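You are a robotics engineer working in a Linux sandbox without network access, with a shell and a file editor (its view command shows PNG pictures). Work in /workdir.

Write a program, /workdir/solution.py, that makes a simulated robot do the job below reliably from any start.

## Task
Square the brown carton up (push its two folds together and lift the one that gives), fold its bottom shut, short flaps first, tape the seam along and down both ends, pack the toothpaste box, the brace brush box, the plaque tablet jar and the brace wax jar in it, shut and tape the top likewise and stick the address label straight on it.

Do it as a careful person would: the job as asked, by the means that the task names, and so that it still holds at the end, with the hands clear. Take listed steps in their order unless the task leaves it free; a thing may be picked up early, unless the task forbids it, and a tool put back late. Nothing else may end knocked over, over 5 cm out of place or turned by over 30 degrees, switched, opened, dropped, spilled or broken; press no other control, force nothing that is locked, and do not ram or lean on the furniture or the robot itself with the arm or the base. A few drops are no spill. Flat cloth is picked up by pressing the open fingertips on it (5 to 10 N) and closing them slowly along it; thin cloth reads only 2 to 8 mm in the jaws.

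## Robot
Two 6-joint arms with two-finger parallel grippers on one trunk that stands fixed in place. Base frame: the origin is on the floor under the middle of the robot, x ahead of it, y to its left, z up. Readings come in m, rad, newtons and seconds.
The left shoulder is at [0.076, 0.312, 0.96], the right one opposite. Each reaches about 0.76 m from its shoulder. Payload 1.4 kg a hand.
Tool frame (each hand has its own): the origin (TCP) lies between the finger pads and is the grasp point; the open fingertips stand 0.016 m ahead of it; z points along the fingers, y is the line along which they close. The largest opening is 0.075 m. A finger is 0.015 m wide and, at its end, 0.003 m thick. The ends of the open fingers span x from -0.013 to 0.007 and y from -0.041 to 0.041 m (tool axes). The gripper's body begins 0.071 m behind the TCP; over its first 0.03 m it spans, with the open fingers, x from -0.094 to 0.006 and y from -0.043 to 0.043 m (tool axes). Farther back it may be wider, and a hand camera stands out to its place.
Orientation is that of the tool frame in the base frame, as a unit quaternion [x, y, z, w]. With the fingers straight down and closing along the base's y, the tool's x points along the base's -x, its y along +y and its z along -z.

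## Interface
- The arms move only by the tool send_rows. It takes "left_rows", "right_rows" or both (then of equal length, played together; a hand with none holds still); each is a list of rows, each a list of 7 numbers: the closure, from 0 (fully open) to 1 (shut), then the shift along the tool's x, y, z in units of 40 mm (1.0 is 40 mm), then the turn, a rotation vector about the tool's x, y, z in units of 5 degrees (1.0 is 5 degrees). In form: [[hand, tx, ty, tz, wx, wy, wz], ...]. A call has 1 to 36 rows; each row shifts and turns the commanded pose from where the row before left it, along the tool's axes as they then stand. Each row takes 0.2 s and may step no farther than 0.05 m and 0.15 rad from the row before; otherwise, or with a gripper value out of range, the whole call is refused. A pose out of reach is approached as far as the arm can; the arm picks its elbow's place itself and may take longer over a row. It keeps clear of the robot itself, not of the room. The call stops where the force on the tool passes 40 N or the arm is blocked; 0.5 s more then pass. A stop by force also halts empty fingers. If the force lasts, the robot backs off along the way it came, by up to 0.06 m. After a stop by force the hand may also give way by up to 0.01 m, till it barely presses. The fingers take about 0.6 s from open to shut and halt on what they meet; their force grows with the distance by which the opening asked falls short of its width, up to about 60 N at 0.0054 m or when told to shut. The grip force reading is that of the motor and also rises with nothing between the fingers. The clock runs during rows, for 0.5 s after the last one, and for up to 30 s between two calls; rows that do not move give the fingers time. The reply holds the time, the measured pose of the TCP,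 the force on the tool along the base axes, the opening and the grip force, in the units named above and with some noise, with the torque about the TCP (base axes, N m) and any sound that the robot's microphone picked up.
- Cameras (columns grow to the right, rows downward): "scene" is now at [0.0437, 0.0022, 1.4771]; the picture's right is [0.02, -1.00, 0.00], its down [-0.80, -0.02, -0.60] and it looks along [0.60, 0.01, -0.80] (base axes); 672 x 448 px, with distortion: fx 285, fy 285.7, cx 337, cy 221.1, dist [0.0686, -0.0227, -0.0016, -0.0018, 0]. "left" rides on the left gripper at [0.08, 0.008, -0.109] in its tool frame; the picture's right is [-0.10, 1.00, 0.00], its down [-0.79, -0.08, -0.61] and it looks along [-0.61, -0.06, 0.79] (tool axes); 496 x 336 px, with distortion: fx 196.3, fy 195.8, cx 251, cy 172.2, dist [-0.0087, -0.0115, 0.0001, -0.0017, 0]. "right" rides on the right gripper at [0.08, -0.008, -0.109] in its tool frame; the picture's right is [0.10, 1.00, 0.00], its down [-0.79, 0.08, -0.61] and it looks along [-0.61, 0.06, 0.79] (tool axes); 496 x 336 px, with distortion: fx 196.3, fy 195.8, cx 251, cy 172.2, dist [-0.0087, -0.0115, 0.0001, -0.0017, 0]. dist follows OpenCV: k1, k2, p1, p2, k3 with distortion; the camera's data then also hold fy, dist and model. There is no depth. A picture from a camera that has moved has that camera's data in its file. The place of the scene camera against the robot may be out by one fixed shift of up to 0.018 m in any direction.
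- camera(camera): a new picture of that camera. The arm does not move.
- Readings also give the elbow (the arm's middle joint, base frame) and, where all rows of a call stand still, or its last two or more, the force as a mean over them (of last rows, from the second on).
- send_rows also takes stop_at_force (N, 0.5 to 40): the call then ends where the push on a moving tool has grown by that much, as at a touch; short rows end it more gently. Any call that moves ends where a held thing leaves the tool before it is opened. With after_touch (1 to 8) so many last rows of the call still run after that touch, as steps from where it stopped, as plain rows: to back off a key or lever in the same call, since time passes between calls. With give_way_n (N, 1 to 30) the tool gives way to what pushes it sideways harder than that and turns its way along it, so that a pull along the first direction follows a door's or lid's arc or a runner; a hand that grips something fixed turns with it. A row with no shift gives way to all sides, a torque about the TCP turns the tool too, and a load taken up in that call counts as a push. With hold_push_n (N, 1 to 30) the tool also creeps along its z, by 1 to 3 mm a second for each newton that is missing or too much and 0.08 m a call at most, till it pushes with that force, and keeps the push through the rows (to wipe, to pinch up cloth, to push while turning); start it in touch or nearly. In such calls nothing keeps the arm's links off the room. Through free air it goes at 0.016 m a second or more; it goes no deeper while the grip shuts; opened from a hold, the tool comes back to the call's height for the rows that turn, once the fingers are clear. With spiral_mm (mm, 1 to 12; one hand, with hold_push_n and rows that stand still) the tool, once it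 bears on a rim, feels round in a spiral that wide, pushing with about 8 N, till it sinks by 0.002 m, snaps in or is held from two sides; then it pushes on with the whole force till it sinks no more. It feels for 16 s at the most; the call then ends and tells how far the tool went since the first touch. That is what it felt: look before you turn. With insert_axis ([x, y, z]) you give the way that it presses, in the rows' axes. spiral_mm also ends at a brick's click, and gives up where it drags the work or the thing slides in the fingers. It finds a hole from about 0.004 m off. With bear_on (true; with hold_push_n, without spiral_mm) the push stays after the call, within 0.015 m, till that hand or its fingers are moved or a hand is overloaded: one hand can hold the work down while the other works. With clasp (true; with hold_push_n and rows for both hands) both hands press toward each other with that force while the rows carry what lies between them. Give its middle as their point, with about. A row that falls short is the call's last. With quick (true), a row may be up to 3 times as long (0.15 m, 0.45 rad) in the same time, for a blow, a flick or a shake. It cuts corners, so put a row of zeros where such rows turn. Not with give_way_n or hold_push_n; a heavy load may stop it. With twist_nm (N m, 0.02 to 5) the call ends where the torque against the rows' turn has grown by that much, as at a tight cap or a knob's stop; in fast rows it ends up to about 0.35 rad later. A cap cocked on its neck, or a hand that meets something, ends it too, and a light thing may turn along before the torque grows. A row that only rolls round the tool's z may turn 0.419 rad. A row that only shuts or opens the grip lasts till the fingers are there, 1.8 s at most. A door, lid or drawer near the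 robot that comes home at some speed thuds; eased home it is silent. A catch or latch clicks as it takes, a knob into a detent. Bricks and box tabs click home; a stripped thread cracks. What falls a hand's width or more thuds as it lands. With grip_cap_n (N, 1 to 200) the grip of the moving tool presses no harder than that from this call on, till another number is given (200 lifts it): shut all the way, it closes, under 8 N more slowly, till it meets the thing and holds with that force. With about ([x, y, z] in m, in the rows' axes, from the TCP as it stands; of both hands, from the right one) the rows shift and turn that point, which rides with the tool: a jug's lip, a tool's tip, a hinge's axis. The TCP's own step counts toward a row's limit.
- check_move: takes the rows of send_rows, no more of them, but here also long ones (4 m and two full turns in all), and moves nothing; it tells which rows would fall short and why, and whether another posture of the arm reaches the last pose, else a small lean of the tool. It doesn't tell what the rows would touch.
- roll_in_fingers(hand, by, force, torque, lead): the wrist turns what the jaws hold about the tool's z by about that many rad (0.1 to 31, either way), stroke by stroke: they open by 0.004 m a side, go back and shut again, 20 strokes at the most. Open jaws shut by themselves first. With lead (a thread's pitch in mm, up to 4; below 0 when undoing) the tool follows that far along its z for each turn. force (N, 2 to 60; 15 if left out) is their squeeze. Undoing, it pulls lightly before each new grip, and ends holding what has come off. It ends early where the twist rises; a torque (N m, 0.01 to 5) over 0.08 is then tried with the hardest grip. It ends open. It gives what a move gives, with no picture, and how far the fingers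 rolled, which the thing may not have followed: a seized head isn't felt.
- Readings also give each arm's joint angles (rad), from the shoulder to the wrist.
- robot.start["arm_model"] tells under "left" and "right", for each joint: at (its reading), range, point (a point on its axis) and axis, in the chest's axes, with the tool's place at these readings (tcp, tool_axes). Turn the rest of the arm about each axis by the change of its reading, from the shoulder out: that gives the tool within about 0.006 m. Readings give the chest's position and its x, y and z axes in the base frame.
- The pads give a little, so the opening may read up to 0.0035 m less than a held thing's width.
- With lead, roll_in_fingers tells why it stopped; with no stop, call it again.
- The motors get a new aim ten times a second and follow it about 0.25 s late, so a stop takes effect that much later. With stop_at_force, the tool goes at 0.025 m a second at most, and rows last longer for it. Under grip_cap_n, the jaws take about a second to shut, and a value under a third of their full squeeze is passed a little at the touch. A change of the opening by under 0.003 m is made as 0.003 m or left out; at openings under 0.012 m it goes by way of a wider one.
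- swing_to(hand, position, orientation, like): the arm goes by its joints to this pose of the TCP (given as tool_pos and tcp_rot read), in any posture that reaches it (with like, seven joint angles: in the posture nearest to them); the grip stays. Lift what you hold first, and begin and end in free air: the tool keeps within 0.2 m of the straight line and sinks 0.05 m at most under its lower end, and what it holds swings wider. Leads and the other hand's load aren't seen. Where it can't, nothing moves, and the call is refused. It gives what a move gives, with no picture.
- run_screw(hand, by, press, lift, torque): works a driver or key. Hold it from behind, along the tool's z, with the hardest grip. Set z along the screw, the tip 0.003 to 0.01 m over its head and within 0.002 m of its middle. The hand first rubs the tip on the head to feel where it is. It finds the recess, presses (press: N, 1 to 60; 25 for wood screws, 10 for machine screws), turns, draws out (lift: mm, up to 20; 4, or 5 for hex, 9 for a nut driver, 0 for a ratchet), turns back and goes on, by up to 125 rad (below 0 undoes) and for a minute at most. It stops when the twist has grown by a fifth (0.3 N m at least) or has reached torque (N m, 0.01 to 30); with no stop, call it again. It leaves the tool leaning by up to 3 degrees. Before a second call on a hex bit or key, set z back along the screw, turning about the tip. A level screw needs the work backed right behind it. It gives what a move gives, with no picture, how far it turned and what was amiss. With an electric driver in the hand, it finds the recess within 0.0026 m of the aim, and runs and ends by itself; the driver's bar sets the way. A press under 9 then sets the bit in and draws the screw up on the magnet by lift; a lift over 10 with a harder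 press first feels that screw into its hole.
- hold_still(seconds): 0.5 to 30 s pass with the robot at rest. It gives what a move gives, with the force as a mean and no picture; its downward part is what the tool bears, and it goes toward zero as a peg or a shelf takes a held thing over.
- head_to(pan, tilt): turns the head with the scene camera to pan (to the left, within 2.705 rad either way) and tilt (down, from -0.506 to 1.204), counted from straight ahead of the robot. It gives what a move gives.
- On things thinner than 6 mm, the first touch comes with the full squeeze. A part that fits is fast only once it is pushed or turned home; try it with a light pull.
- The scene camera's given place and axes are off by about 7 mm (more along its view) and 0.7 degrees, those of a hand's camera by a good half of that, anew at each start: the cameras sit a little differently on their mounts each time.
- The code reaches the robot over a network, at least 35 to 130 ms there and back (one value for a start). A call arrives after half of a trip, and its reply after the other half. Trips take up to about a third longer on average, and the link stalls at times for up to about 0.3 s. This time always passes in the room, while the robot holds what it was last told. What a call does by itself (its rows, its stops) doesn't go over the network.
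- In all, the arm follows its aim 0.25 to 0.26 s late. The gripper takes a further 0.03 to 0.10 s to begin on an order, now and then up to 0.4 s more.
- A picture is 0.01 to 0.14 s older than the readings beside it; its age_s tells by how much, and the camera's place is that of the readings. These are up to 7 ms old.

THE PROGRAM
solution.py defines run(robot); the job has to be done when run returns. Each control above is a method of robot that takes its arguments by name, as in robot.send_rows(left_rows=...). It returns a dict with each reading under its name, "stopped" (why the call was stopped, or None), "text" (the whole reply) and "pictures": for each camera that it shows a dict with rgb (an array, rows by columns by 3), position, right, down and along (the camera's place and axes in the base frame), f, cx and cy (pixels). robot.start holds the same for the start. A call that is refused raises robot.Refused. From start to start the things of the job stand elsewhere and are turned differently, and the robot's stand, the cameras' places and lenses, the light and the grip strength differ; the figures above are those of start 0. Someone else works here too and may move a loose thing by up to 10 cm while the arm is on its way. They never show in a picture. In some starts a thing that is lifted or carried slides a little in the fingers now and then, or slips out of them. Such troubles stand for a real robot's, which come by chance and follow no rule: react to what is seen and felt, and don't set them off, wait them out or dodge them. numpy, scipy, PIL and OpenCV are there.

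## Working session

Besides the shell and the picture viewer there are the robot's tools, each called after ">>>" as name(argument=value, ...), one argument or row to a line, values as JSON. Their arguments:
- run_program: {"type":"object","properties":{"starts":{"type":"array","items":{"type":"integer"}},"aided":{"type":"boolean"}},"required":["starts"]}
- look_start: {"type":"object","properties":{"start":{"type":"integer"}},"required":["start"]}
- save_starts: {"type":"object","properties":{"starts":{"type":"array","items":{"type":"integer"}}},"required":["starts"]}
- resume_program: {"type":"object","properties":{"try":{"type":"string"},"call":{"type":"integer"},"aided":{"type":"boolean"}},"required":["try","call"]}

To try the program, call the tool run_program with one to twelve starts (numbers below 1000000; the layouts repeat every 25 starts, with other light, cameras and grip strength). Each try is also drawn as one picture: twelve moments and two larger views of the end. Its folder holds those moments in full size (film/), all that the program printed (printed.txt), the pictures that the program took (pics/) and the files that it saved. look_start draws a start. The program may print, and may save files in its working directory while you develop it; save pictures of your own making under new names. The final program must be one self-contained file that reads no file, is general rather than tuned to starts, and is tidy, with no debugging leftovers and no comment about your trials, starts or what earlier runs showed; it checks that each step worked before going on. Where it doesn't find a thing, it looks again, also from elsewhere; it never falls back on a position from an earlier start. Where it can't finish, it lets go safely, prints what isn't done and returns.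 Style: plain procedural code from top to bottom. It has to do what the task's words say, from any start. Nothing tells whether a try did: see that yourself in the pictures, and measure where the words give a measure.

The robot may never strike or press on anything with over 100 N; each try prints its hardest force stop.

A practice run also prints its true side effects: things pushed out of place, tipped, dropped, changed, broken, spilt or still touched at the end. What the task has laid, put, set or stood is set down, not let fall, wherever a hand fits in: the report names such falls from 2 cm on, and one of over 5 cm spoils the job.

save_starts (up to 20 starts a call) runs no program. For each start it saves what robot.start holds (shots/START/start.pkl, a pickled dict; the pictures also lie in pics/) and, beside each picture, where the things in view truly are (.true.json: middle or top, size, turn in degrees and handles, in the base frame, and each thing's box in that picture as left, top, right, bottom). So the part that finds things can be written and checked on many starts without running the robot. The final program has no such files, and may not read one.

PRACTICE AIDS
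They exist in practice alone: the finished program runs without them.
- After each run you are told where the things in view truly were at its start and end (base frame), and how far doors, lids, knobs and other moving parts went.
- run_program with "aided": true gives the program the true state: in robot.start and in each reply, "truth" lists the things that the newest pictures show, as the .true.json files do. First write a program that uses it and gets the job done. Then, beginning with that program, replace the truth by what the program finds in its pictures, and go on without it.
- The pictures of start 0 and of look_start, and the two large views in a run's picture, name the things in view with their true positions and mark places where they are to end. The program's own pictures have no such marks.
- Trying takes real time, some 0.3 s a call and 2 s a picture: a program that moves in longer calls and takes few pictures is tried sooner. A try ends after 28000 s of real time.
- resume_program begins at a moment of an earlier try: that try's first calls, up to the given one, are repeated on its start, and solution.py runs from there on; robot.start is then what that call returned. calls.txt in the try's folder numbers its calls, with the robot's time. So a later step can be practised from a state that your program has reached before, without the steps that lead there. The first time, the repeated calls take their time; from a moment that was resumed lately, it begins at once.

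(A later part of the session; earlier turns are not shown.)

```bash
cd /workdir && cat dev/core.py
```

```text
"""Square up a flat carton, tape its bottom, pack it, tape its top and label it.

Poses are (position, rotation matrix) in a calibrated frame in which the table top is level.
The carton's own axes are v (across the seam), u (along the seam) and w (toward the flaps being worked).
"""
import re
from contextlib import suppress
from types import SimpleNamespace

import cv2
import numpy as np
from scipy.linalg import block_diag
from scipy.ndimage import gaussian_filter1d, maximum_filter1d, uniform_filter1d
from scipy.optimize import least_squares
from scipy.spatial.transform import Rotation

S = SimpleNamespace()
SIDES = ("left", "right")
TABLE = 0.74
JAWS = 0.075
TIP = 0.016


class Trouble(Exception):
    """A step did not work out."""


def require(condition, what):
    if not condition:
        raise Trouble(what)


# ---------------------------------------------------------------- geometry

def V(*values):
    return np.array(values, float)


X, Y, Z = np.eye(3)
DOWN = np.diag([-1.0, 1.0, -1.0])


def size(v):
    return float(np.linalg.norm(v))


def unit(v):
    return np.asarray(v, float) / size(v)


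def sin(degrees):
    return np.sin(np.radians(degrees))


def cos(degrees):
    return np.cos(np.radians(degrees))


def heading(v):
    return float(np.degrees(np.arctan2(v[1], v[0])))


def wrap(degrees, period=360):
    return (degrees + period / 2) % period - period / 2


def rot(axis, degrees):
    K = np.array([[0, -axis[2], axis[1]], [axis[2], 0, -axis[0]], [-axis[1], axis[0], 0]])
    return np.eye(3) + sin(degrees) * K + (1 - cos(degrees)) * K @ K


def rz(degrees):
    return rot(Z, degrees)


def turned(vector):
    return Rotation.from_rotvec(vector, degrees=True).as_matrix()


def turn_of(R):
    return Rotation.from_matrix(R).as_rotvec(degrees=True)


def lean(azimuth, tilt, roll=0):
    """Fingers down, then tilted to point toward the azimuth, then rolled about themselves."""
    return rz(azimuth) @ rot(Y, -tilt) @ DOWN @ rz(roll)


def on_table(p, height=0.0):
    return V(p[0], p[1], TABLE + height)


def between(a, b, share, pivot):
    """A pose part way from a to b, such that the tool's point pivot goes straight."""
    R = a[1] @ turned(share * turn_of(a[1].T @ b[1]))
    return (1 - share) * (a[0] + a[1] @ pivot) + share * (b[0] + b[1] @ pivot) - R @ pivot, R


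# ---------------------------------------------------------------- the arms' kinematics

LIMITS = np.array([[-148, 173], [-88, 118], [24, 175], [-88, 88], [2, 178], [-118, 118]])
STIFFNESS = np.radians([80, 80, 80, 10, 10, 10])
MIRROR = {"left": -1, "right": 1}
UPPER_ARM, FOREARM, ELBOW_KINK = 0.264, 0.2523, 13.76


def joints(side, p, R):
    """Joint angles in degrees that put the TCP at this pose."""
    s = MIRROR[side]
    wrist = p - 0.1663 * R[:, 2] - 0.044 * R[:, 0] - V(0.06, -0.3 * s, 0.96)
    azimuth = heading(wrist)
    ahead, normal = rz(azimuth).T[:2]
    pitch = wrap(heading([R[:, 2] @ ahead, -R[2, 2]]) - 65) + 65
    below = np.cross(normal, ahead * cos(pitch) - Z * sin(pitch))
    a, b = wrist @ ahead - 0.02 - 0.074 * cos(pitch), wrist[2] + 0.074 * sin(pitch)
    bend = np.degrees(np.arccos(np.clip((a * a + b * b - UPPER_ARM ** 2 - FOREARM ** 2) / (2 * UPPER_ARM * FOREARM), -1, 1)))
    shoulder = heading([b, a]) - heading([UPPER_ARM + FOREARM * cos(bend), FOREARM * sin(bend)])
    elbow = bend + ELBOW_KINK
    return V(s * azimuth, shoulder, elbow, pitch + 90 - shoulder - elbow,
             90 - s * np.degrees(np.arcsin(np.clip(R[:, 2] @ normal, -1, 1))),
             s * heading([R[:, 0] @ below, R[:, 0] @ np.cross(R[:, 2], below)]))


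def links(side, q):
    """TCP position, TCP rotation, and a point on and the direction of each joint's axis."""
    s = MIRROR[side]
    A1 = rz(s * q[0])
    A2 = A1 @ rot(Y, q[1])
    A3 = A2 @ rot(Y, q[2] - 90)
    A4 = A3 @ rot(Y, q[3])
    A5 = A4 @ rz(s * (90 - q[4]))
    R = A5 @ rot(X, s * q[5]) @ rot(Y, 90)
    points = np.cumsum([V(0.06, -0.3 * s, 0.96), A1 @ V(0.02, 0, 0), A2 @ V(0, 0, UPPER_ARM),
                        A3 @ V(0.245, 0, 0.06), A4 @ V(0.074, 0, 0), np.zeros(3)], axis=0)
    axes = np.array([s * Z, A1[:, 1], A1[:, 1], A1[:, 1], -s * A4[:, 2], s * A5[:, 0]])
    return points[-1] + R @ V(0.044, 0, 0.1663), R, points, axes


def bent(side, p, R, change):
    """The pose after the joints have turned by a further small change."""
    q = joints(side, p, R)
    (a, A), (b, B) = links(side, q)[:2], links(side, q + change)[:2]
    return p + b - a, B @ A.T @ R


# The calibration vector: shift and turn of the scene camera, then for each arm its joint offsets,
# the shift of its foot, and shift and turn of its camera. What is known of the thing in view follows.
FIRST = {"left": 6, "right": 21}
DOUBT = np.r_[[0.009] * 3, [0.5] * 3, np.tile(np.r_[[0.25] * 3, [2.2] * 3, [0.006] * 3, [0.0035] * 3, [0.22] * 3], 2)]
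N = len(DOUBT)


def true_pose(side, p, R, x=None):
    x = (S.x if x is None else x)[FIRST[side]:]
    p, R = bent(side, p, R, x[:6])
    return p + x[6:9], R


def motor_pose(side, p, R):
    x = S.x[FIRST[side]:]
    return bent(side, p - x[6:9], R, -x[:6])


def room(side, p, R):
    """Degrees left to the nearest joint limit, with nearness to the robot's trunk counted likewise."""
    p, R = motor_pose(side, p, R)
    q = joints(side, p, R)
    camera, forearm = p + R @ V(0.088, 0, -0.118), links(side, q)[2][3]
    trunk = min(max(camera[0] - 0.18, camera[2] - 0.88), max(forearm[0] - 0.21, forearm[2] - 0.92),
                max(forearm[0] - 0.17, forearm[2] - 0.96))
    return min((q - LIMITS[:, 0]).min(), (LIMITS[:, 1] - q).min(), 500 * trunk)


def reachable(side, p, R):
    """This pose, or else the one that keeps the working point's place and leans as little as the joints' limits need."""
    def misfit(q):
        a, A = links(side, q)[:2]
        return np.r_[2000 * (a - p + (A - R) @ S.pivot[side]), turn_of(R.T @ A)]

    q, (low, high) = joints(side, p, R), (LIMITS + [2, -2]).T
    if (low <= q).all() and (q <= high).all():
        return p, R
    return links(side, least_squares(misfit, np.clip(q, low + 1, high - 1), bounds=(low, high), max_nfev=30).x)[:2]


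def loaded(side, p, R, *loads):
    """The aim at which the soft arm stands at (p, R) while it exerts the (force, point) loads."""
    points, axes = links(side, joints(side, p, R))[2:]
    torque = sum(np.cross(axes, point - points) @ force for force, point in loads)
    return bent(side, p, R, torque / STIFFNESS)


def at(side, point, R, force=None, gap=None):
    """A way point with the fingertips at a point, pushing with a force, and the jaws this far apart."""
    p = point - R[:, 2] * TIP
    if force is not None:
        p, R = loaded(side, p, R, (V(*force), point))
    return p, R, gap


# ---------------------------------------------------------------- moving

REST = {side: (V(0.24, -0.46 * s, 1.0), rz(-35 * s) @ DOWN) for side, s in MIRROR.items()}


def read_pose(side):
    return V(*S.reply[side + "_tool_pos"]), Rotation.from_quat(S.reply[side + "_tcp_rot"]).as_matrix()


def pose(side):
    return true_pose(side, *read_pose(side))


def aim(side):
    return true_pose(side, *S.aim[side])


def tips(side):
    p, R = pose(side)
    return p + R[:, 2] * TIP


def opening(side):
    return S.reply[side + "_gripper_width"]


def play(paths, excuses=3, **options):
    """Send equally long paths of (position, rotation, gap) for one or both hands.

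    The path goes on after a row that fell a little short, and after empty fingers have brushed something.
    """
    for first in range(0, max(map(len, paths.values())), 36):
        rows, ends = {}, {}
        for side, path in paths.items():
            p, R = S.aim[side]
            rows[side + "_rows"] = []
            for q, Q, gap in path[first:first + 36]:
                q, Q = reachable(side, *motor_pose(side, q, Q))
                row = [1 - gap / JAWS, *(R.T @ (q - p) / 0.04), *(turn_of(R.T @ Q) / 5)]
                rows[side + "_rows"].append([float(value) for value in row])
                p, R = q, Q
            ends[side] = (p, R), gap
        try:
            S.reply = S.robot.send_rows(**rows, **options)
        except S.robot.Refused as reason:
            raise Trouble(f"a move was refused ({reason})")
        text, stopped = S.reply["text"], S.reply["stopped"]
        S.heard += re.findall(r"\b(rip|snap)\b", text)
        cut = stopped or ("out of reach" in text and "out of reach")
        for side, (end, gap) in ends.items():
            S.aim[side], S.gap[side] = read_pose(side) if cut else end, gap
        if cut:
            short = re.search(r"row (\d+) \(.*short by ([\d.]+) m", text)
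            emptied = re.search(r"row (\d+) \((\w+) hand\): the held thing left", cut)
            if excuses and short and not stopped and float(short[2]) < 0.015:
                done = int(short[1])
            elif excuses and emptied and not S.held[emptied[2]]:
                done = int(emptied[1]) - 1
            else:
                if emptied:
                    S.held[emptied[2]] = None
                raise Trouble(f"a move was cut short ({cut})")
            remainder = {side: path[first + done:] or path[-1:] for side, path in paths.items()}
            return go(**remainder, step=0.045, turn=8, excuses=excuses - 1, **options)


def travel(ways, leg, wait, options):
    """Lead the hands through their way points together; leg says how one leads to the next. Jaws that hold a thing stay shut."""
    ways = {side: way if isinstance(way, list) else [way] for side, way in ways.items() if way is not None}
    now = {side: (*aim(side), S.gap[side]) for side in ways}
    paths = {side: [] for side in ways}
    for i in range(max(map(len, ways.values()))):
        legs = {}
        for side, way in ways.items():
            goal = (*way[min(i, len(way) - 1)][:2 if S.held[side] else 3], None)
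            goal = tuple(old if new is None else new for old, new in zip(now[side], goal))
            legs[side], now[side] = leg(side, now[side], goal), goal
        count = max(int(steps) + 1 for steps, _ in legs.values())
        for side, (_, place) in legs.items():
            paths[side] += [(*place(k / count), now[side][2]) for k in range(1, count + 1)]
    play({side: path + path[-1:] * wait for side, path in paths.items()}, **options)


def go(left=None, right=None, step=0.04, turn=7.0, wait=0, **options):
    """Straight lines of each hand's working point, by at most step metres and turn degrees a row."""
    def leg(side, a, b):
        pivot = S.pivot[side]
        shift = max(size(b[0] + b[1] @ pivot - a[0] - a[1] @ pivot), size(b[0] - a[0]))
        return max(shift / step, size(turn_of(a[1].T @ b[1])) / turn), lambda f: between(a, b, f, pivot)
    travel({"left": left, "right": right}, leg, wait, options)


def swing(left=None, right=None, wait=0, **options):
    """Straight lines in joint space, for long ways through free air."""
    def leg(side, a, b):
        q, r = joints(side, *a[:2]), joints(side, *b[:2])
        way = [links(side, q + f * (r - q))[:2] for f in np.linspace(0, 1, 9)]
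        steps = max(max(size(n[0] - m[0]) / 0.043, size(turn_of(m[1].T @ n[1])) / 7.5) for m, n in zip(way, way[1:]))
        return 8 * steps, lambda f: b[:2] if f == 1 else links(side, q + f * (r - q))[:2]
    travel({"left": left, "right": right}, leg, wait, options)


def grip(side, gap, cap=200, wait=3, thing=None):
    """Move the jaws alone, and note what they hold from now on."""
    S.held[side] = None
    try:
        go(**{side: (*aim(side), gap)}, wait=wait, grip_cap_n=cap)
    finally:
        S.held[side] = thing


def rest(*sides):
    """Straight up out of the work, then out of the scene camera's view."""
    ways = {}
    for side in sides or SIDES:
        p, R = aim(side)
        if size(p - REST[side][0]) > 0.02:
            high = [V(p[0], p[1], z) for z in np.arange(p[2], 0.985, 0.02) if room(side, V(p[0], p[1], z), R) > 0]
            ways[side] = [(high[-1] if high else p, R), REST[side]]
    if ways:
        swing(**ways)


# ---------------------------------------------------------------- seeing

def camera_pose(name, picture, x):
    p, R = V(*picture["position"]), np.array([picture["right"], picture["down"], picture["along"]], float).T
    if name == "scene":
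        return p + x[:3], turned(x[3:6]) @ R
    offset, mount = S.mount[name]
    R = R @ mount.T
    p, R = true_pose(name, p - R @ offset, R, x)
    x = x[FIRST[name]:]
    return p + R @ (offset + x[9:12]), R @ turned(x[12:15]) @ mount


def develop(name, picture):
    """The undistorted picture with its camera's calibrated pose. Its log colours make shading additive."""
    K = np.array([[picture["f"], 0, picture["cx"]], [0, picture["fy"], picture["cy"]], [0, 0, 1]])
    rgb = cv2.undistort(np.ascontiguousarray(picture["rgb"]), K, np.array(picture["dist"], float))
    p, R = camera_pose(name, picture, S.x)
    return SimpleNamespace(name=name, picture=picture, rgb=rgb, log=np.log(rgb.astype(np.float32) + 8), K=K, p=p, R=R)


def look(name):
    return develop(name, S.robot.camera(camera=name)["pictures"][name])


def pixels(view, points, camera=None):
    p, R = camera or (view.p, view.R)
    q = (points - p) @ R @ view.K.T
    return q[..., :2] / np.maximum(q[..., 2:], 1e-3)


def hidden(eye, points, quads):
    origin, a, b = quads[:, 0], quads[:, 1] - quads[:, 0], quads[:, 3] - quads[:, 0]
    normal, rays = np.cross(a, b), points - eye
    t = ((origin - eye) * normal).sum(1) / (rays @ normal.T + 1e-12)
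    hit = eye + t[..., None] * rays[:, None] - origin
    s, r = (hit * a).sum(2) / (a * a).sum(1), (hit * b).sum(2) / (b * b).sum(1)
    before = (t > 0) & ((1 - t) * np.linalg.norm(rays, axis=1)[:, None] > 0.004)
    return (before & (abs(s - 0.5) < 0.52) & (abs(r - 0.5) < 0.52)).any(1)


def outline(view, shape, z, spacing):
    """Samples on the visible edges: a function giving their pixels for any z, and their normals."""
    def camera(z):
        return view.p + z[:3], turned(z[3:6]) @ view.R

    def edges(z):
        quads = shape(z[6:])
        return quads.reshape(-1, 3), np.roll(quads, -1, 1).reshape(-1, 3)

    def place(z, ahead=0.0):
        a, b = edges(z)
        return pixels(view, a[i] + (f + ahead) * (b - a)[i], camera(z))

    (a, b), (eye, R) = edges(z), camera(z)
    counts = np.linalg.norm(a - b, axis=1) * view.K[0, 0] / np.linalg.norm((a + b) / 2 - eye, axis=1) / spacing
    counts = np.clip(counts, 1, 40).astype(int)
    i, f = np.repeat(np.arange(len(a)), counts), np.concatenate([(np.arange(k) + 0.5) / k for k in counts])[:, None]
    points, uv = a[i] + f * (b - a)[i], place(z)
    keep = ~hidden(eye, points, shape(z[6:])) & ((points - eye) @ R[:, 2] > 0.03)
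    keep &= (uv > 2).all(1) & (uv < V(*view.log.shape[1::-1]) - 3).all(1)
    i, f, uv = i[keep], f[keep], uv[keep]
    keep = ~np.triu(np.linalg.norm(uv[:, None] - uv, axis=2) < 0.6 * spacing, 1).any(0)
    i, f = i[keep], f[keep]
    along = place(z, 0.01) - place(z)
    return place, along[:, ::-1] * [1, -1] / np.linalg.norm(along, axis=1)[:, None]


def edge_strength(view, uv, normal, reach, brown):
    """Edge strength at each half pixel along each sample's normal, and where a gripper hides it."""
    across, along = np.arange(-reach - 6, reach + 6.1, 0.5), np.arange(-4, 5)
    grid = uv[:, None, None] + across[:, None, None] * normal[:, None, None] + along[:, None] * (normal[:, ::-1] * [1, -1])[:, None, None]
    colour = cv2.remap(view.log, grid.reshape(len(uv), -1, 2).astype(np.float32), None, cv2.INTER_LINEAR, borderValue=(2, 2, 2))
    colour = colour.reshape(len(uv), len(across), len(along), 3).mean(2)
    light, warmth = colour.mean(2), colour[..., 0] - colour[..., 2]
    both = np.stack([light, 2 * warmth], 2)
    steps = 2 * (gaussian_filter1d(both, 2, 1, order=1) - gaussian_filter1d(both, 5, 1, order=1))
    lines = 3.5 * gaussian_filter1d(both, 2.2, 1, order=2)
    e = np.sqrt((steps ** 2 + lines ** 2).sum(2))
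    e = e / (e + 1.5 * uniform_filter1d(np.minimum(e, 0.03), 41, 1) + 0.004)
    e = e ** 3 * (e >= maximum_filter1d(e, 7, 1))
    dark = maximum_filter1d((warmth < 0.2) & (light < 4.4), 11, 1) & brown
    if brown:
        e = np.where(dark, 0.012, e * maximum_filter1d((warmth > 0.25) & (warmth < 1.0), 15, 1))
    return e[:, 12:-12], dark[:, 12:-12]


def fit(view, shape, mean, covariance, brown=True):
    """Match a shape's edges to a picture.

    The unknowns z are a shift and a turn of the camera followed by the shape's parameters. Many guesses
    drawn from their prior climb to the nearest edges together and the best one is refined.
    """
    root, n = np.linalg.cholesky(covariance), len(mean)
    y, random = np.zeros(n), np.random.default_rng(0)
    for spread, blurs in ((1, (10, 7, 5, 3.5, 2.5, 2, 2)), (0.25, (5, 3.5, 2.5, 2, 1.5)), (0.05, (2, 1.5, 1.5))):
        z = mean + root @ y
        place, normal = outline(view, shape, z, 3.5 if view.name == "scene" else 6)
        if len(normal) < 15:
            return SimpleNamespace(z=mean, covariance=covariance, score=0, share=0, count=0)
        uv = place(z)
        J = np.stack([((place(z + 0.05 * column) - uv) * normal).sum(1) / 0.05 for column in root.T], 1)
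        JJ = (J[:, :, None] * J[:, None]).reshape(len(J), -1)
        reach = int(min(2.5 * spread * np.median(np.linalg.norm(J, axis=1)) + 6, 60))
        strength, dark = edge_strength(view, uv, normal, reach, brown)
        offsets, rows = np.arange(strength.shape[1]) / 2 - reach, np.arange(len(uv))
        count = int(300 * spread)
        guesses = spread * random.normal(size=(count, n)) * random.uniform(0.2, 1.2, (count, 1))
        for blur in blurs:
            mass, moment = (2.5 * blur * gaussian_filter1d(t, blur, 1, mode="constant") for t in (strength, strength * offsets))
            for _ in range(3):
                k = np.clip(np.rint(2 * (guesses @ J.T + reach)).astype(int), 0, len(offsets) - 1)
                near = mass[rows, k]
                weight = 1.2 * near / (near + 0.1) / blur ** 2
                information = (weight @ JJ).reshape(-1, n, n) + np.eye(n)
                pull = (weight * moment[rows, k] / (near + 1e-9)) @ J - y
                guesses = np.linalg.solve(information, pull[..., None])[..., 0]
        scores = 0.3 * np.log(1 + near / 0.1).sum(1) - ((guesses + y) ** 2).sum(1) / 2
        best = np.argmax(scores)
        y = y + guesses[best]
    seen = ~dark[rows, k[best]]
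    hits = int((near[best] > 0.12)[seen].sum())
    return SimpleNamespace(z=mean + root @ y, covariance=root @ np.linalg.solve(information[best], root.T),
                           score=scores[best], share=hits / max(seen.sum(), 1), count=hits)


def follow(doubt):
    """Begin to estimate a new thing whose parameters are zero within these doubts."""
    S.x = np.r_[S.x[:N], np.zeros(len(doubt))]
    S.P = block_diag(S.P[:N, :N], np.diag(np.square(doubt)))


def sight(view, shape, brown=True):
    """Fit the followed thing in a view. The result's x and P are what the estimate would become (a Kalman step)."""
    view.p, view.R = camera_pose(view.name, view.picture, S.x)
    H = block_diag(np.zeros((6, N)), np.eye(len(S.x) - N))
    for k in range(N):
        p, R = camera_pose(view.name, view.picture, S.x + 0.1 * DOUBT[k] * (np.arange(len(S.x)) == k))
        H[:6, k] = np.r_[p - view.p, turn_of(R @ view.R.T)] / (0.1 * DOUBT[k])
    noise = np.r_[[0.001] * 3, [0.05] * 3] if view.name == "scene" else np.r_[[0.0015] * 3, [0.25] * 3]
    prior = H @ S.P @ H.T + np.diag(np.r_[noise, np.full(len(S.x) - N, 1e-5)] ** 2)
    mean = np.r_[np.zeros(6), S.x[N:]]
    result = fit(view, shape, mean, prior, brown)
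    gain = np.linalg.solve(prior, H @ S.P).T
    result.x, result.P = S.x + gain @ (result.z - mean), S.P - gain @ (prior - result.covariance) @ gain.T
    return result


def believe(result):
    S.x, S.P = result.x, (result.P + result.P.T) / 2


def begin(robot):
    S.robot, S.reply, S.heard, S.taped = robot, robot.start, [], False
    S.x, S.P = np.zeros(N), np.diag(DOUBT ** 2)
    S.aim = {side: read_pose(side) for side in SIDES}
    S.gap, S.held = dict.fromkeys(SIDES, JAWS), dict.fromkeys(SIDES)
    S.pivot = {side: TIP * Z for side in SIDES}
    S.mount, S.tint, S.home = {}, {}, None
    S.box = carton(V(0.45, 0.03), 0, 178, lying=True)
    for side in SIDES:
        (p, R), picture = S.aim[side], robot.start["pictures"][side]
        axes = Rotation.from_matrix(np.array([picture["right"], picture["down"], picture["along"]], float).T).as_matrix()
        S.mount[side] = R.T @ (V(*picture["position"]) - p), R.T @ axes


# ---------------------------------------------------------------- the carton's shape

WIDTH, LENGTH, BOARD = 0.14, 0.2, 0.0035
HINGE = (0.0505, 0.0467)
FLAP = (0.0705, 0.072)


def panels(skew, upper, lower):
    """Middle planes of walls and flaps in the carton's axes. upper: angles of the far, left, near and right flap."""
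    a, b = WIDTH / 2 * V(sin(skew), cos(skew), 0), LENGTH / 2 * Y
    corners, quads = [a - b, a + b, b - a, -a - b], []
    for i in range(4):
        edge = unit(corners[(i + 1) % 4] - corners[i])
        inward, half = V(-edge[1], edge[0], 0), HINGE[i % 2] * Z
        p, q = corners[i] - inward * BOARD / 2, corners[(i + 1) % 4] - inward * BOARD / 2
        quads.append([p - half, q - half, q + half, p + half])
        p, q = p + 0.002 * edge, q - 0.002 * edge
        for sign, angle in ((1, upper[i]), (-1, lower)):
            flap = FLAP[i % 2] * (sign * Z * cos(angle) + inward * sin(angle))
            quads.append([p + sign * half, q + sign * half, q + sign * half + flap, p + sign * half + flap])
    return np.array(quads)


def changed(box, t):
    """The carton with its place, yaw, skew and flap angles changed by t."""
    return SimpleNamespace(c=box.c + V(t[0], t[1], 0), yaw=box.yaw + t[2], skew=box.skew + t[3],
                           upper=box.upper + t[4:8], lower=box.lower, lying=box.lying)


def carton_quads(box):
    """box.c is the middle of the face that it rests on."""
    quads = panels(box.skew, box.upper, box.lower)
    if box.lying:
        quads = (quads - quads[6].mean(0)) @ rot(Y, -90).T + Z * BOARD / 2
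    else:
        quads = quads + Z * (HINGE[0] + (BOARD / 2 if box.lower else FLAP[0]))
    return quads @ rz(box.yaw).T + box.c


def carton(c, yaw, skew, upper=(0, 0, 0, 0), lower=0, lying=False):
    return SimpleNamespace(c=on_table(c), yaw=yaw, skew=skew, upper=V(*upper), lower=lower, lying=lying)


def shape_of(box):
    """The panels whose edges show, as a function of the changes t. Of a shut top only the rim shows."""
    def quads(t):
        panel = carton_quads(changed(box, t))
        if box.upper.min() < 80:
            return panel
        walls = panel[::3] + V(0, 0, 1, 1)[:, None] * Z * (HINGE[0] + BOARD - V(*HINGE, *HINGE))[:, None, None]
        return np.r_[walls, panel[2::3][:0 if box.lower else 4], walls[None, :, 3]]
    return quads
```

```bash
cd /workdir && sed -n 1,560p dev/job.py
```

```text
def within(box, v, u, height):
    """A point given by its place over the carton's footprint and its height over the table."""
    return box.c + rz(box.yaw) @ V(v, u, height)


def relative(box, point):
    return (point - box.c) @ rz(box.yaw)


def outside(points, box, half=(0.0735, 0.1035)):
    """How far points lie from a rectangle on the table, by default the footprint of the standing carton."""
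    return np.linalg.norm(np.maximum(abs(relative(box, points))[..., :2] - half, 0), axis=-1)


# ---------------------------------------------------------------- finding the carton, and calibrating on it

def sample(view, points):
    """Log colours at these points of the room."""
    uv = pixels(view, points).astype(np.float32)
    colours = cv2.remap(view.log, uv.reshape(-1, uv.shape[-2], 2), None, cv2.INTER_LINEAR)
    return colours.reshape(*uv.shape[:-1], 3)


def faces(box):
    """Points spread over the carton's panels."""
    quads, shares = carton_quads(box), np.linspace(0.08, 0.92, 4)
    return np.concatenate([quads[:, 0] + a * (quads[:, 1] - quads[:, 0]) + b * (quads[:, 3] - quads[:, 0])
                           for a in shares for b in shares])


def unevenness(view, points):
    """How far the colours at these points are from being one and the same brown, or tape."""
    colours = sample(view, points)
    warmth = colours[..., 0] - colours[..., 2]
    middle = np.median(warmth, axis=-1)
    off = warmth - middle[..., None]
    return np.where(S.taped & (off > 0.28), 0, np.minimum(abs(off), 0.1)).mean(-1) + (abs(middle - 0.65) > 0.35)


def likely_places(view, box, reach, turn):
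    """Places around the expected one at which the carton's outline would hold the most even brown."""
    steps = np.arange(-reach, reach + 0.001, 0.012)
    shifts = np.array([V(x, y, 0) for x in steps for y in steps])
    points, ranked = faces(box) - box.c, []
    for yaw in np.arange(-turn, turn + 1, 5):
        uneven = unevenness(view, box.c + shifts[:, None] + points @ rz(yaw).T)
        ranked.append((uneven.min(), *shifts[uneven.argmin(), :2], yaw))
    return [changed(box, np.r_[t[1:], np.zeros(5)]) for t in sorted(ranked)[:4]]


def expect(box, place=0.012, yaw=4.0, skew=2.0, flaps=3.0):
    """Follow the carton anew from this guess, with these doubts."""
    S.box = S.guess = box
    follow(np.r_[place, place, yaw, skew, np.broadcast_to(flaps, 4)])


def accept(result):
    believe(result)
    S.box = changed(S.guess, S.x[N:])


def find_carton(*guesses, reach=0.12, turn=20, **doubts):
    """With the arms out of the way, search the scene picture for the carton in any of the guessed states."""
    rest()
    view, results = look("scene"), []
    for box in [box for guess in guesses for box in [guess] + likely_places(view, guess, reach, turn)]:
        expect(box, **doubts)
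        result = sight(view, shape_of(box))
        view.p, view.R = camera_pose("scene", view.picture, result.x)
        results.append((result.score - 800 * unevenness(view, faces(changed(box, result.x[N:]))), result, box))
    _, result, box = max(results, key=lambda entry: entry[0]); say("  scene", [f"{e[0]:.0f}/{e[1].score:.0f}" for e in results], f"{result.share:.2f}")
    require(result.share > 0.3, "the carton is not to be seen")
    expect(box, **doubts)
    accept(result)
    S.view = develop("scene", view.picture)
    return S.box


def glance(side, view=None):
    """Improve what is known of the carton and of this arm from its camera. Tells whether the carton was there."""
    result = sight(view or look(side), shape_of(S.guess))
    there = result.count * result.share > 7
    if there:
        accept(result)
    return there


def facing(target, R, distance):
    """The pose from which a hand's camera has the target just above its fingertips."""
    return target - distance * unit(R @ V(-0.36, 0, 1)) - R @ V(0.08, 0, -0.109), R, JAWS


def correct(measure, measured, doubt):
    """A Kalman step for a direct measurement."""
    H = np.array([(measure(S.x + step) - measure(S.x)) / 1e-4 for step in 1e-4 * np.eye(len(S.x))]).T
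    gain = np.linalg.solve(H @ S.P @ H.T + doubt ** 2 * np.eye(len(H)), H @ S.P).T
    believe(SimpleNamespace(x=S.x + gain @ (measured - measure(S.x)), P=S.P - gain @ H @ S.P))


def calibrate_mount(side, views):
    """Place a hand's camera by its open fingertips, the only dark things that all its views share."""
    def expected(x):
        (offset, mount), x = S.mount[side], x[FIRST[side]:]
        corners = np.array([V(0.005, y, TIP) for y in (-0.039, 0.039)])
        return pixels(views[0], corners, (offset + x[9:12], turned(x[12:15]) @ mount)).ravel()

    light, found = np.max([view.rgb[..., 0] for view in views], axis=0).astype(np.float32), []
    for u, v in np.rint(expected(S.x)).astype(int).reshape(2, 2):
        patch = cv2.resize(light[v - 18:v + 22, u - 22:u + 22], None, fx=4, fy=4, interpolation=cv2.INTER_CUBIC)
        dark = patch < (np.percentile(patch, 4) + np.percentile(patch[:40], 30)) / 2
        labels = cv2.connectedComponents(dark.astype(np.uint8))[1]
        rows, columns = np.nonzero(labels == np.bincount(labels[-8:][dark[-8:]], minlength=2).argmax())
        top = rows < rows.min() + 5
        found += [u - 22 + (columns[top].mean() - 1.5) / 4, v - 18 + (rows.min() - 2) / 4]
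    error = found - expected(S.x)
    if abs(error).max() < 17 and abs(error[1] - error[3]) < 3.5:
        correct(expected, V(*found), 0.7)


def calibrate():
    """Find the flat carton, then learn each arm's joint offsets from three views of it."""
    S.x, S.P = np.zeros(N), np.diag(DOUBT ** 2)
    box = find_carton(S.box, reach=0.2, turn=30, skew=0.2, flaps=0.3)
    S.tint["scene"] = np.median(sample(S.view, faces(box)), axis=0)
    for side, s in MIRROR.items():
        views = []
        for azimuth, tilt, roll in ((40, 22, 0), (65, 30, 75), (45, 25, -65)):
            swing(**{side: facing(within(box, 0, -0.07, 0), lean(azimuth * s, tilt, roll * s), 0.32)}, wait=1)
            views.append(look(side))
        rest(side)
        calibrate_mount(side, views)
        require(sum(glance(side, view) for view in views) > 1, "the carton was not to be seen from the hand")
        S.tint[side] = np.median([np.median(sample(view, faces(S.box)[::2]), axis=0) for view in views], axis=0)
    box = S.box
    require(size(find_carton(box, skew=0.2, flaps=0.3).c - box.c) < 0.008, "the carton has moved")


# ---------------------------------------------------------------- finding the other things by their colours

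# Each test takes red over green, green over blue and lightness, all as logarithms and relative to the carton.
COLOURS = {
    "red": lambda a, b, light: (a > 0.42) & (b < 0.12),
    "orange": lambda a, b, light: (a > 0.1) & (a < 0.5) & (b > 0.25),
    "purple": lambda a, b, light: (a > -0.1) & (b < -0.6),
    "green": lambda a, b, light: (a < -0.42) & (b > -0.22),
    "blue": lambda a, b, light: (a < -0.27) & (b < -0.48) & (b < 0.6 * a - 0.1),
    "dark": lambda a, b, light: (b < -0.25) & (a > -0.5) & (light < -0.25),
    "white": lambda a, b, light: (b < -0.15) & (light > 0.25),
    "not wood": lambda a, b, light: b < -0.15,
}
CELL = 0.0015


def coloured(view, colour, points):
    c = sample(view, points) - S.tint[view.name]
    return COLOURS[colour](c[..., 0] - c[..., 1], c[..., 1] - c[..., 2], c.mean(-1)) & (c.mean(-1) > -2.5)


def colour_map(view, colour, height, middle, half):
    """Where a level square shows the colour, with x along the columns, and the place of its first cell."""
    xs, ys = middle[:2, None] + np.arange(-half, half, CELL)
    points = np.stack(np.broadcast_arrays(xs, ys[:, None], TABLE + height), -1)
    return coloured(view, colour, points).astype(np.uint8), points[0, 0, :2]


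def morphed(mask, operation, width):
    return cv2.morphologyEx(mask, operation, cv2.getStructuringElement(cv2.MORPH_ELLIPSE, (int(width / CELL) | 1,) * 2))


def patch(view, colour, height, sides, near, reach, join=0.005, yaw=0):
    """The patch of a colour, this high over the table and near a place and yaw, whose sides are most like those given."""
    mask, origin = colour_map(view, colour, height, near, reach + sides[0])
    for operation, width in ((cv2.MORPH_OPEN, 0.004), (cv2.MORPH_CLOSE, join), (cv2.MORPH_OPEN, min(sides[1] / 4, 0.018))):
        mask = morphed(mask, operation, width)
        contours = cv2.findContours(mask, cv2.RETR_EXTERNAL, cv2.CHAIN_APPROX_NONE)[0]
        cv2.drawContours(mask, contours, -1, 1, cv2.FILLED)
    found = []
    for contour in contours:
        corners = cv2.boxPoints(cv2.minAreaRect(contour)) * CELL + origin
        short, long = sorted(corners[[0, 2]] - corners[1], key=size)
        misfit = max(abs(size(long) - sides[0]), abs(size(short) - sides[1])) / (0.012 + 0.12 * sides[0])
        if misfit < 1 and size(corners.mean(0) - near[:2]) < reach:
            found.append(SimpleNamespace(c=on_table(corners.mean(0)), yaw=yaw + wrap(heading(long) - yaw, 180), misfit=misfit))
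    return min(found, key=lambda thing: thing.misfit, default=None)


def see_gun(view, near, reach):
    """The lying gun, by the middle of its handle. Its yaw points from the handle to the roller."""
    return patch(view, "red", 0.029, (0.133, 0.03), near.c, reach, yaw=near.yaw)


def survey():
    """Note where the tray, the gun, the label feeder and the table's front edge are."""
    view, c = look("scene"), S.box.c
    S.tray = patch(view, "not wood", 0.008, (0.282, 0.172), c + 0.24 * Y, 0.2)
    S.gun = see_gun(view, SimpleNamespace(c=c - 0.33 * Y, yaw=0), 0.3)
    S.feeder = patch(view, "dark", 0.0375, (0.16, 0.155), c - 0.48 * Y, 0.25, join=0.012)
    require(S.tray and S.gun and S.feeder, "the tray, the tape gun and the label feeder are not all to be seen")
    line = on_table(S.tray.c) - np.arange(0.15, 0.3, CELL)[:, None] * X
    S.front = line[coloured(view, "not wood", line).argmax(), 0]


def plan():
    """Choose where the carton is squared up, where it is stood and packed, and where its long flaps are folded and taped."""
    S.spot = on_table(V(max(0.39, S.tray.c[0] - 0.1), S.tray.c[1] - 0.245))
    S.stand = on_table(V(max(0.42, S.tray.c[0] - 0.11), min(S.spot[1], 0.03)))
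    S.bench = carton(V(min(S.tray.c[0] + 0.045, 0.465), min(S.tray.c[1] - 0.25, 0.02)), 54, 90)


# ---------------------------------------------------------------- the tape gun

# Places in the gun's axes, from the middle of its handle: x toward the roller, y toward the roll, z up as it lies.
ROLLER, HUB, WEIGHT = V(0.233, -0.032, 0), V(0.122, 0.03, 0), V(0.112, 0.016, -0.004)
GRASPS = {"plain": (V(0.007, 0, -0.002), rot(Y, -20) @ DOWN), "reversed": (V(0.047, 0, -0.002), rot(Y, -20) @ DOWN @ rz(180))}


def lying(gun, lift=0.0):
    """The place of the roller and the axes of a gun on the table."""
    return gun.c + rz(gun.yaw) @ ROLLER + (0.029 + lift) * Z, rz(gun.yaw)


def holding(roller, G, force=(0, 0, 0), carried=1.0, grasp=None):
    """The way point at which the held gun has this roller place and these axes, and pushes with a force."""
    offset, R = grasp or S.grasp
    loads = (4 * carried * Z, roller + G @ (WEIGHT - ROLLER)), (V(*force), roller)
    return loaded("right", roller + G @ (offset - ROLLER), G @ R, *loads)


def held_gun():
    (p, R), (offset, turn) = pose("right"), S.grasp
    return p + R @ turn.T @ (ROLLER - offset), R @ turn.T


def take_gun(way):
    """Grip the handle of the lying gun and lift it."""
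    def over(lift):
        return (*holding(*lying(S.gun, lift), carried=0), 0.055)

    S.grasp = GRASPS[way]
    for _ in range(4):
        swing(right=over(0.1), wait=1)
        gun = see_gun(look("right"), S.gun, 0.15)
        if gun and size(gun.c - S.gun.c) < 0.02:
            break
        if not gun:
            rest()
            gun = see_gun(look("scene"), S.gun, 0.4)
        require(gun, "the tape gun is not to be seen")
        S.gun = gun
    S.gun = gun
    S.home = S.home or gun
    go(right=[over(0.05), over(0)], step=0.015)
    grip("right", 0, thing="gun")
    require(0.017 < opening("right") < 0.026, "the tape gun's handle was missed")
    S.pivot["right"] = S.grasp[1].T @ (ROLLER - S.grasp[0])
    go(right=holding(*lying(gun, 0.015)), step=0.01)
    go(right=[holding(*lying(gun, 0.08)), aloft(gun)], step=0.025)


def aloft(place):
    """The gun flat above a place, higher than the label feeder and a little away from the carton."""
    roller, G = lying(place, 0.1)
    return holding(roller - 0.04 * Y, G)


def lay_gun(place):
    swing(right=aloft(place))
    go(right=[holding(*lying(place, lift)) for lift in (0.08, 0.012)], step=0.03)
    go(right=holding(*lying(place, -0.002), carried=0), step=0.005)
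    S.gun, S.pivot["right"] = place, TIP * Z
    grip("right", 0.055, wait=2)
    go(right=(aim("right")[0] + 0.1 * Z, None))


def put_gun_back():
    take_gun("plain")
    lay_gun(S.home)
    rest()
    require(see_gun(look("scene"), S.home, 0.025), "the tape gun is not back in its place")


def parking_place():
    """A free place where the gun lies across the arm, so that the wrist can take it in either grasp."""
    def beside(c, half):
        return outside(points, SimpleNamespace(c=c, yaw=0), half)

    discs = np.array([V(-0.065, 0, 0), V(0, 0, 0), V(0.06, 0, 0), HUB, V(0.19, -0.01, 0), ROLLER])
    radii, ranked = V(0.05, 0.04, 0.035, 0.058, 0.03, 0.02), []
    for x in np.arange(0.25, 0.59, 0.015):
        for y in np.arange(-0.52, -0.2, 0.015):
            for across in (67, 76, 85, 94, 103):
                gun = SimpleNamespace(c=on_table(V(x, y)), yaw=heading(V(x - 0.06, y + 0.3)) + across)
                points = gun.c + discs @ rz(gun.yaw).T
                gaps = np.min([beside(S.bench.c, 0) - 0.127, beside(S.bench.c - 0.05 * X, (0.12, 0.105)),
                               beside(S.feeder.c - 0.01 * X, (0.075, 0.064)), S.tray.c[0] + 0.19 - points[:, 0]], axis=0)
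                margin = min((gaps - radii).min(), points[3, 0] - S.front - 0.05, 0.035)
                ranked.append((margin - 0.0004 * abs(across - 85) - 0.01 * size(points[3] - S.gun.c), gun))
    for _, gun in sorted(ranked, key=lambda entry: -entry[0]):
        if min(room("right", *holding(*lying(gun, lift), grasp=grasp)) for grasp in GRASPS.values() for lift in (0, 0.1)) > 5:
            return gun
    raise Trouble("there is no room to turn the tape gun")


# ---------------------------------------------------------------- squaring the carton up

def slide(points, goals, turns, force):
    """Press both shut hands on the carton at two points and slide them to two goals."""
    swing(**{s: at(s, points[s] + 0.09 * Z, turns[s], gap=0) for s in SIDES})
    go(**{s: at(s, points[s] + 0.02 * Z, turns[s]) for s in SIDES})
    go(**{s: [at(s, points[s] - 0.002 * Z, turns[s]), at(s, points[s], turns[s], -force * Z)] for s in SIDES}, step=0.005)
    lag = {s: np.zeros(3) for s in SIDES}
    for share in (0.34, 0.67, 1, 1, 1):
        wanted = goals(share)
        go(**{s: at(s, wanted[s] + lag[s], turns[s], -force * Z) for s in SIDES}, step=0.01)
        errors = {s: (wanted[s] - tips(s)) * V(1, 1, 0) for s in SIDES}
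        lag = {s: lag[s] + 0.8 * errors[s] for s in SIDES}
        if share == 1 and max(map(size, errors.values())) < 0.004:
            break
    go(**{s: at(s, tips(s), turns[s], -force / 2 * Z) for s in SIDES}, step=0.012)
    go(**{s: at(s, tips(s) + 0.06 * Z, turns[s]) for s in SIDES}, step=0.02)


def drag(box, c, yaw, spots, turns, force):
    """Slide the carton to a place and yaw by pressing on two spots of it."""
    def goals(share):
        moved = carton(box.c + share * (c - box.c), box.yaw + share * (yaw - box.yaw), box.skew)
        return {s: within(moved, *spots[s]) for s in SIDES}
    slide(goals(0), goals, turns, force)
    box.c, box.yaw = on_table(c), yaw


def make_room():
    """Bring the gun and the flat carton apart, so that a hand fits at each fold."""
    S.gun = see_gun(look("scene"), S.gun, 0.2) or S.gun
    behind = S.spot[0] + 0.13 - (S.gun.c + rz(S.gun.yaw) @ HUB)[0]
    beside = S.gun.c[1] + 0.066 * abs(sin(S.gun.yaw)) - (S.spot[1] - 0.335)
    if behind > 0.012 or beside > 0.008:
        take_gun("plain")
        lay_gun(SimpleNamespace(c=on_table(V(S.gun.c[0] + max(behind, 0), min(S.gun.c[1], S.spot[1] - 0.335))), yaw=0))
    for _ in range(3):
        box = find_carton(S.box, skew=0.2, flaps=0.3)
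        if size(box.c - S.spot) < 0.015 and abs(box.yaw) < 6:
            return
        drag(box, S.spot, 0, {"left": (0, 0.04, 0.01), "right": (0, -0.17, 0.012)},
             {"left": lean(-45, 15), "right": lean(20, 15)}, 4)
    box = find_carton(S.box, skew=0.2, flaps=0.3)
    require(size(box.c - S.spot) < 0.03 and abs(box.yaw) < 12, "the flat carton does not slide")


# Angle of the lifted wall, push toward the left fold, push down, and the hand's tilt.
RAISING = ((26, 14, 0, 19.5), (32, 11, 0, 19.5), (45, 8, 0, 19.5), (58, 6, 0, 23), (70, 5, 0, 27), (80, 4.5, 0, 31),
           (90, 4.5, 3, 31), (97, 4.5, 9, 31))
OVERBENDING = ((105, 3, 8.5, 31), (115, 1, 7.5, 31), (125, 0, 6.5, 31), (133, 0, 6, 31), (139, 0, 6, 31))


def square_up():
    """The left hand stops the left fold. The right one pushes the right fold toward it, lifts it and overbends it."""
    if S.box.skew > 165:
        make_room()
    box, opened = S.box, 180 - S.box.skew
    G, x = rz(box.yaw), -0.035
    RL, RR = G @ lean(-90, 26, -90), G @ lean(90, 19.5, 90)
    start = V(x, -0.242, 0)

    def stop(push, down=18):
        return at("left", within(box, x, 0.111, 0.002), RL, G @ V(0, -push, -down))

    def arc(angle, push, down=0, tilt=19.5, clear=0.0):
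        risen = V(0, WIDTH * (1 - cos(angle)), WIDTH * sin(angle) - 0.005)
        force = push * unit(V(0, WIDTH + LENGTH, 0) - risen) - down * Z
        return at("right", within(box, *(start + risen + V(0, -clear, clear))), G @ lean(90, tilt, 90), G @ force, 0.015)

    def fold():
        return relative(box, tips("right")) - start

    swing(left=at("left", within(box, x, 0.114, 0.07), RL, gap=0), right=arc(opened, 0, clear=0.06), wait=1)
    require(glance("left") and size(S.box.c - box.c) < 0.012, "the carton has moved")
    go(left=at("left", within(box, x, 0.112, 0.018), RL), right=arc(opened, 0, clear=0.022), step=0.02)
    go(left=[at("left", within(box, x, 0.111, 0.002), RL, 4 * RL[:, 2]), stop(0)], step=0.005)
    if opened < 15:
        go(right=at("right", within(box, x, -0.266, 0.002), RR, 3 * RR[:, 2]), step=0.005)
        start[2] = relative(box, tips("right"))[2]; tr("table", mm(relative(box, tips("left"))), mm(relative(box, tips("right"))))
        go(right=at("right", within(box, x, -0.238, start[2] - 0.002), RR, G @ V(0, 3, -3)), step=0.005)
        start[1] = relative(box, tips("left"))[1] - 0.353
        go(left=stop(4), right=arc(2, 7, 2), step=0.005)
        start[1] += fold()[1]; tr("2", mm(relative(box, tips("left"))), mm(relative(box, tips("right"))))
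        go(left=stop(5), right=arc(8, 7), step=0.005)
        go(left=stop(12), right=arc(10, 18), step=0.01, turn=2.3); tr("10", mm(fold()))
        require(fold()[1] < 0.025, "the finger slipped off the carton's fold")
        go(right=arc(20, 17), step=0.006, turn=2.3); tr("20", mm(fold()))
        require(fold()[1] < 0.035, "the finger slipped off the carton's fold")
    go(left=[stop(7)] * 3 + [stop(4, 14)], right=[arc(*stage) for stage in RAISING if stage[0] > opened], step=0.01, turn=2.3); tr("97", mm(fold()))
    go(left=[at("left", within(box, x, 0.135, 0.04), RL), at("left", within(box, x, 0.25, 0.12), RL),
             at("left", within(box, x, 0.33, 0.2), G @ lean(-90, 10, -90))], step=0.03); tr("free", mm(fold()))
    go(right=[arc(*stage) for stage in OVERBENDING], step=0.01); tr("139", mm(fold()))
    bent = 180 - np.degrees(np.arcsin(min((fold()[2] + 0.005) / WIDTH, 1)))
    slid = fold()[1] - WIDTH * (1 - cos(bent))
    start[1] += slid
    go(right=[arc(angle, 0, 1, 31) for angle in (130, 120, 110, 100)] + [arc(95, 0, 0, 35, clear=0.04)], step=0.015)
    box = recheck(variant(c=within(box, 0, slid + 0.005, 0), skew=max(235 - bent, 99)), skew=6); say("  felt", round(bent), mm(slid))
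    require(box.skew < 106, "the carton did not stay square")


def pinching(slant, pitch):
    """Jaws that close across a level flap from the front left, then pitched down toward the far side."""
    return rot(Y, pitch) @ lean(-slant, 90, 90)


def stand_up():
    """Pinch the uppermost near flap of the lying carton and swing the carton onto its far end."""
    if not S.box.lying:
        return
    box, yaw, lower = S.box, 10, S.box.lower
    G, spot = rz(box.yaw), V(-0.095, 0.01, 0)
    roof, R = carton_quads(box)[0].mean(0), rz(box.yaw) @ pinching(47, 30)
    middle, goal = roof - 0.0718 * Z, S.stand
    foot = HINGE[0] + (BOARD if lower else FLAP[0])

    def swung(share, clear=0.012, over=0):
        c, B = middle + share * (goal - middle), rz(box.yaw + share * (yaw - box.yaw))
        c[2] = TABLE + foot * sin(90 * share) + 0.0735 * cos(90 * share) + clear
        return at("left", c + B @ rot(Y, 90 * share) @ (spot + 0.0718 * Z), B @ pinching(47, max(30, 90 * share + over)))

    swing(left=at("left", roof + G @ (spot + V(-0.05, 0.02, 0.06)), R, gap=0.056), wait=1)
    require(glance("left") and size(S.box.c - box.c) < 0.012, "the carton has moved")
    go(left=[at("left", roof + G @ (spot + shift), R) for shift in (V(-0.04, 0.015, -0.008), V(0, 0, -0.008))], step=0.015)
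    go(left=at("left", roof + G @ (spot + V(0.004, 0, 0.012)), R, gap=0.015), step=0.005)
    grip("left", 0, cap=20, thing="carton"); tr("pinched", opening("left"))
    go(left=[swung(share) for share in (0.1, 0.2, 0.33, 0.5)] + [swung(share, 0.02, 8) for share in (0.65, 0.8, 1)], step=0.015, turn=5.7); tr("hang")
    go(left=swung(1, -0.002), step=0.005, turn=2.3); tr("down")
    grip("left", 0.05)
    p, R = aim("left")
    go(left=(p - 0.07 * R[:, 2], R), step=0.02)
    recheck(carton(goal, yaw, box.skew + 4 * (not lower), lower=lower), reach=0.06, skew=4)


def variant(**changes):
    return SimpleNamespace(**{**vars(S.box), **changes})


def recheck(*guesses, reach=0.05, **doubts):
    """Find the opened carton in the scene picture, then look at it from both hands."""
    find_carton(*guesses, reach=reach, **doubts)
    for side, s in MIRROR.items():
        swing(**{side: facing(within(S.box, 0, 0, 0.12), lean(50 * s, 25), 0.33)}, wait=1)
        require(glance(side), "the carton has moved")
    rest()
    return S.box


# ---------------------------------------------------------------- folding the flaps

FAR, LEFT, NEAR, RIGHT = range(4)


def crease(box, flap):
    """The middle of a flap's crease, on the inner face, and the directions out of the carton and along the crease."""
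    a, b = carton_quads(box)[3 * flap + 1, :2]
    out = np.cross(unit(b - a), Z)
    return (a + b) / 2 - out * BOARD / 2, out, unit(b - a)


def leading(R, normal, gap):
    """From between the fingertips to the edge that touches a surface with this normal: a pad's, if the jaws are open."""
    facing = np.clip(5 * normal @ R, -1, 1)
    return R @ V(-0.0015 - 0.0065 * facing[0], facing[1] * (gap / 2 if gap else -0.003), 0)


def on_flap(side, flap, R, angle, reach, push=0.0, clear=0.0, inward=0.0, lift=0.0, gap=0.0):
    """Fingertips on a flap's outer face, this far from the crease, pushing across it and level inward.

    Short flaps are pushed toward the long diagonal, which squares a skewed carton instead of collapsing it.
    """
    c, out, along = crease(S.box, flap)
    c = c + flap % 2 * np.interp(S.box.skew, [90, 97, 100, 120], [0, 0.008, 0.022, 0.028]) * along
    normal, radial = out * cos(angle) + Z * sin(angle), Z * cos(angle) - out * sin(angle)
    point = c + reach * radial + (BOARD + clear) * normal - leading(R, normal, gap) + lift * Z
    line = unit((S.box.c - c) * V(1, 1, 0))
    return at(side, point, R, (push * cos(angle) + inward) * line - push * sin(angle) * Z, gap)


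def felt_angle(side, flap, near):
    """The angle of the flap that this hand's tips lie on."""
    c, out, _ = crease(S.box, flap)
    d = tips(side) + leading(pose(side)[1], out * cos(near) + Z * sin(near), S.gap[side]) - c
    d = V(d[2], -d @ out)
    return wrap(heading(d) - 80) + 80 + np.degrees(np.arcsin(min(BOARD / size(d), 1)))


def toward(flap, tilt, roll=0):
    """A hand that leans in over a flap from outside."""
    return lean(S.box.yaw + 90 * flap + 180, tilt, roll)


def break_crease(side, flap, R, gap, push, brace):
    """Bend a fresh crease, pushing harder as long as it resists. brace(force) is the other hand's way point."""
    other, angle, most = SIDES[side == "left"], 0, push + 6
    go(**{side: on_flap(side, flap, R, 0, 0.057, gap=gap), other: brace(0)}, step=0.005)
    for _ in range(10):
        force = push * np.interp(angle, [20, 50], [1, 0.65])
        go(**{side: on_flap(side, flap, R, angle + 12, 0.057, force, gap=gap), other: brace(force * cos(angle + 12))}, step=0.005)
        before, angle = angle, felt_angle(side, flap, angle); tr(f"bend {flap} {force:.1f} {angle:.0f}", mm(relative(S.box, tips(side))), mm(relative(S.box, tips(other))))
        if angle > 58:
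            return
        if angle < before + 7:
            push = min(push + 1.5, most)
    require(angle > 45, "a flap does not fold")


def break_short_creases():
    """Bend one short flap after the other with the pads of open jaws, while the other hand backs the carton."""
    flaps, G = {"left": LEFT, "right": RIGHT}, rz(S.box.yaw)
    turns = {s: G @ rot(Y, -25) @ G.T @ toward(flaps[s], 12, 90 * MIRROR[s]) for s in SIDES}

    def astride(side, angle, reach, **how):
        return on_flap(side, flaps[side], turns[side], angle, reach, gap=0.055, **how)

    left, right = S.box.upper[[LEFT, RIGHT]]
    if min(left, right) > 17:
        return
    swing(**{s: astride(s, 0, 0.057, clear=0.02, lift=0.05) for s in SIDES})
    if right < 17:
        go(right=astride("right", 0, 0.057, clear=0.018), left=astride("left", 0, 0.026, clear=0.018), step=0.02)
        break_crease("right", RIGHT, turns["right"], 0.055, 6, lambda force: astride("left", 0, 0.026, inward=force))
        go(right=[astride("right", 50, 0.055), astride("right", 35, 0.05, clear=0.004)],
           left=[astride("left", 0, 0.026), astride("left", 0, 0.035, clear=0.01)], step=0.01)
    go(right=astride("right", 35, 0.024, clear=0.006), left=astride("left", 0, 0.057, clear=0.01), step=0.01)
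    break_crease("left", LEFT, turns["left"], 0.055, 6, lambda force: astride("right", 35, 0.024, inward=force))
    go(left=[astride("left", 45, 0.055), astride("left", 30, 0.057, clear=0.01), astride("left", 30, 0.057, clear=0.01, lift=0.05)],
       right=[astride("right", 35, 0.024), astride("right", 30, 0.04, clear=0.01), astride("right", 30, 0.057, clear=0.01, lift=0.05)], step=0.012); tr("broken")
    box = recheck(variant(upper=V(0, 28, 0, 26), skew=min(S.box.skew, 95)), flaps=(3, 8, 3, 8))
    require(min(box.upper[[LEFT, RIGHT]]) > 15, "the short flaps do not bend")


def fold_short_flaps():
    """Overbend both short flaps together so that they rest level."""
    flaps = {"left": LEFT, "right": RIGHT}

    def way(side, angle, **how):
        tilt = np.interp(angle, [55, 90, 115, 135, 150, 168], [50, 40, 35, 28, 21, 15])
        return on_flap(side, flaps[side], toward(flaps[side], tilt), angle, 0.048, **how)

    break_short_creases(); mark("broken")
    swing(**{s: way(s, 28, clear=0.02, lift=0.05) for s in SIDES})
    go(**{s: way(s, 28, clear=0.015) for s in SIDES}, step=0.02)
    go(**{s: [way(s, 35)] + [way(s, angle, push=3) for angle in (55, 70, 85, 100, 120)] for s in SIDES}, step=0.006); tr("120", [round(felt_angle(s, flaps[s], 120)) for s in SIDES])
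    go(**{s: [way(s, 135, push=4), way(s, 150, push=5), way(s, 168, push=6)] for s in SIDES}, step=0.004); tr("168", [round(felt_angle(s, flaps[s], 160)) for s in SIDES])
    go(**{s: [way(s, angle) for angle in (155, 140, 120, 100, 80)] + [way(s, 70, clear=0.015, lift=0.07)] for s in SIDES}, step=0.01)
    box = recheck(variant(upper=V(0, 87, 0, 87), skew=93), flaps=(4, 8, 4, 8))
    require(min(box.upper[[LEFT, RIGHT]]) > 80, "the short flaps do not stay down")


def turn_carton():
    """Carry the standing carton by its near flap to where it is taped."""
    box, c, yaw = S.box, S.bench.c, S.bench.yaw

    def way(share, lift=0.0, gap=None):
        moved = changed(box, np.r_[share * (c - box.c)[:2], share * (yaw - box.yaw), np.zeros(5)])
```

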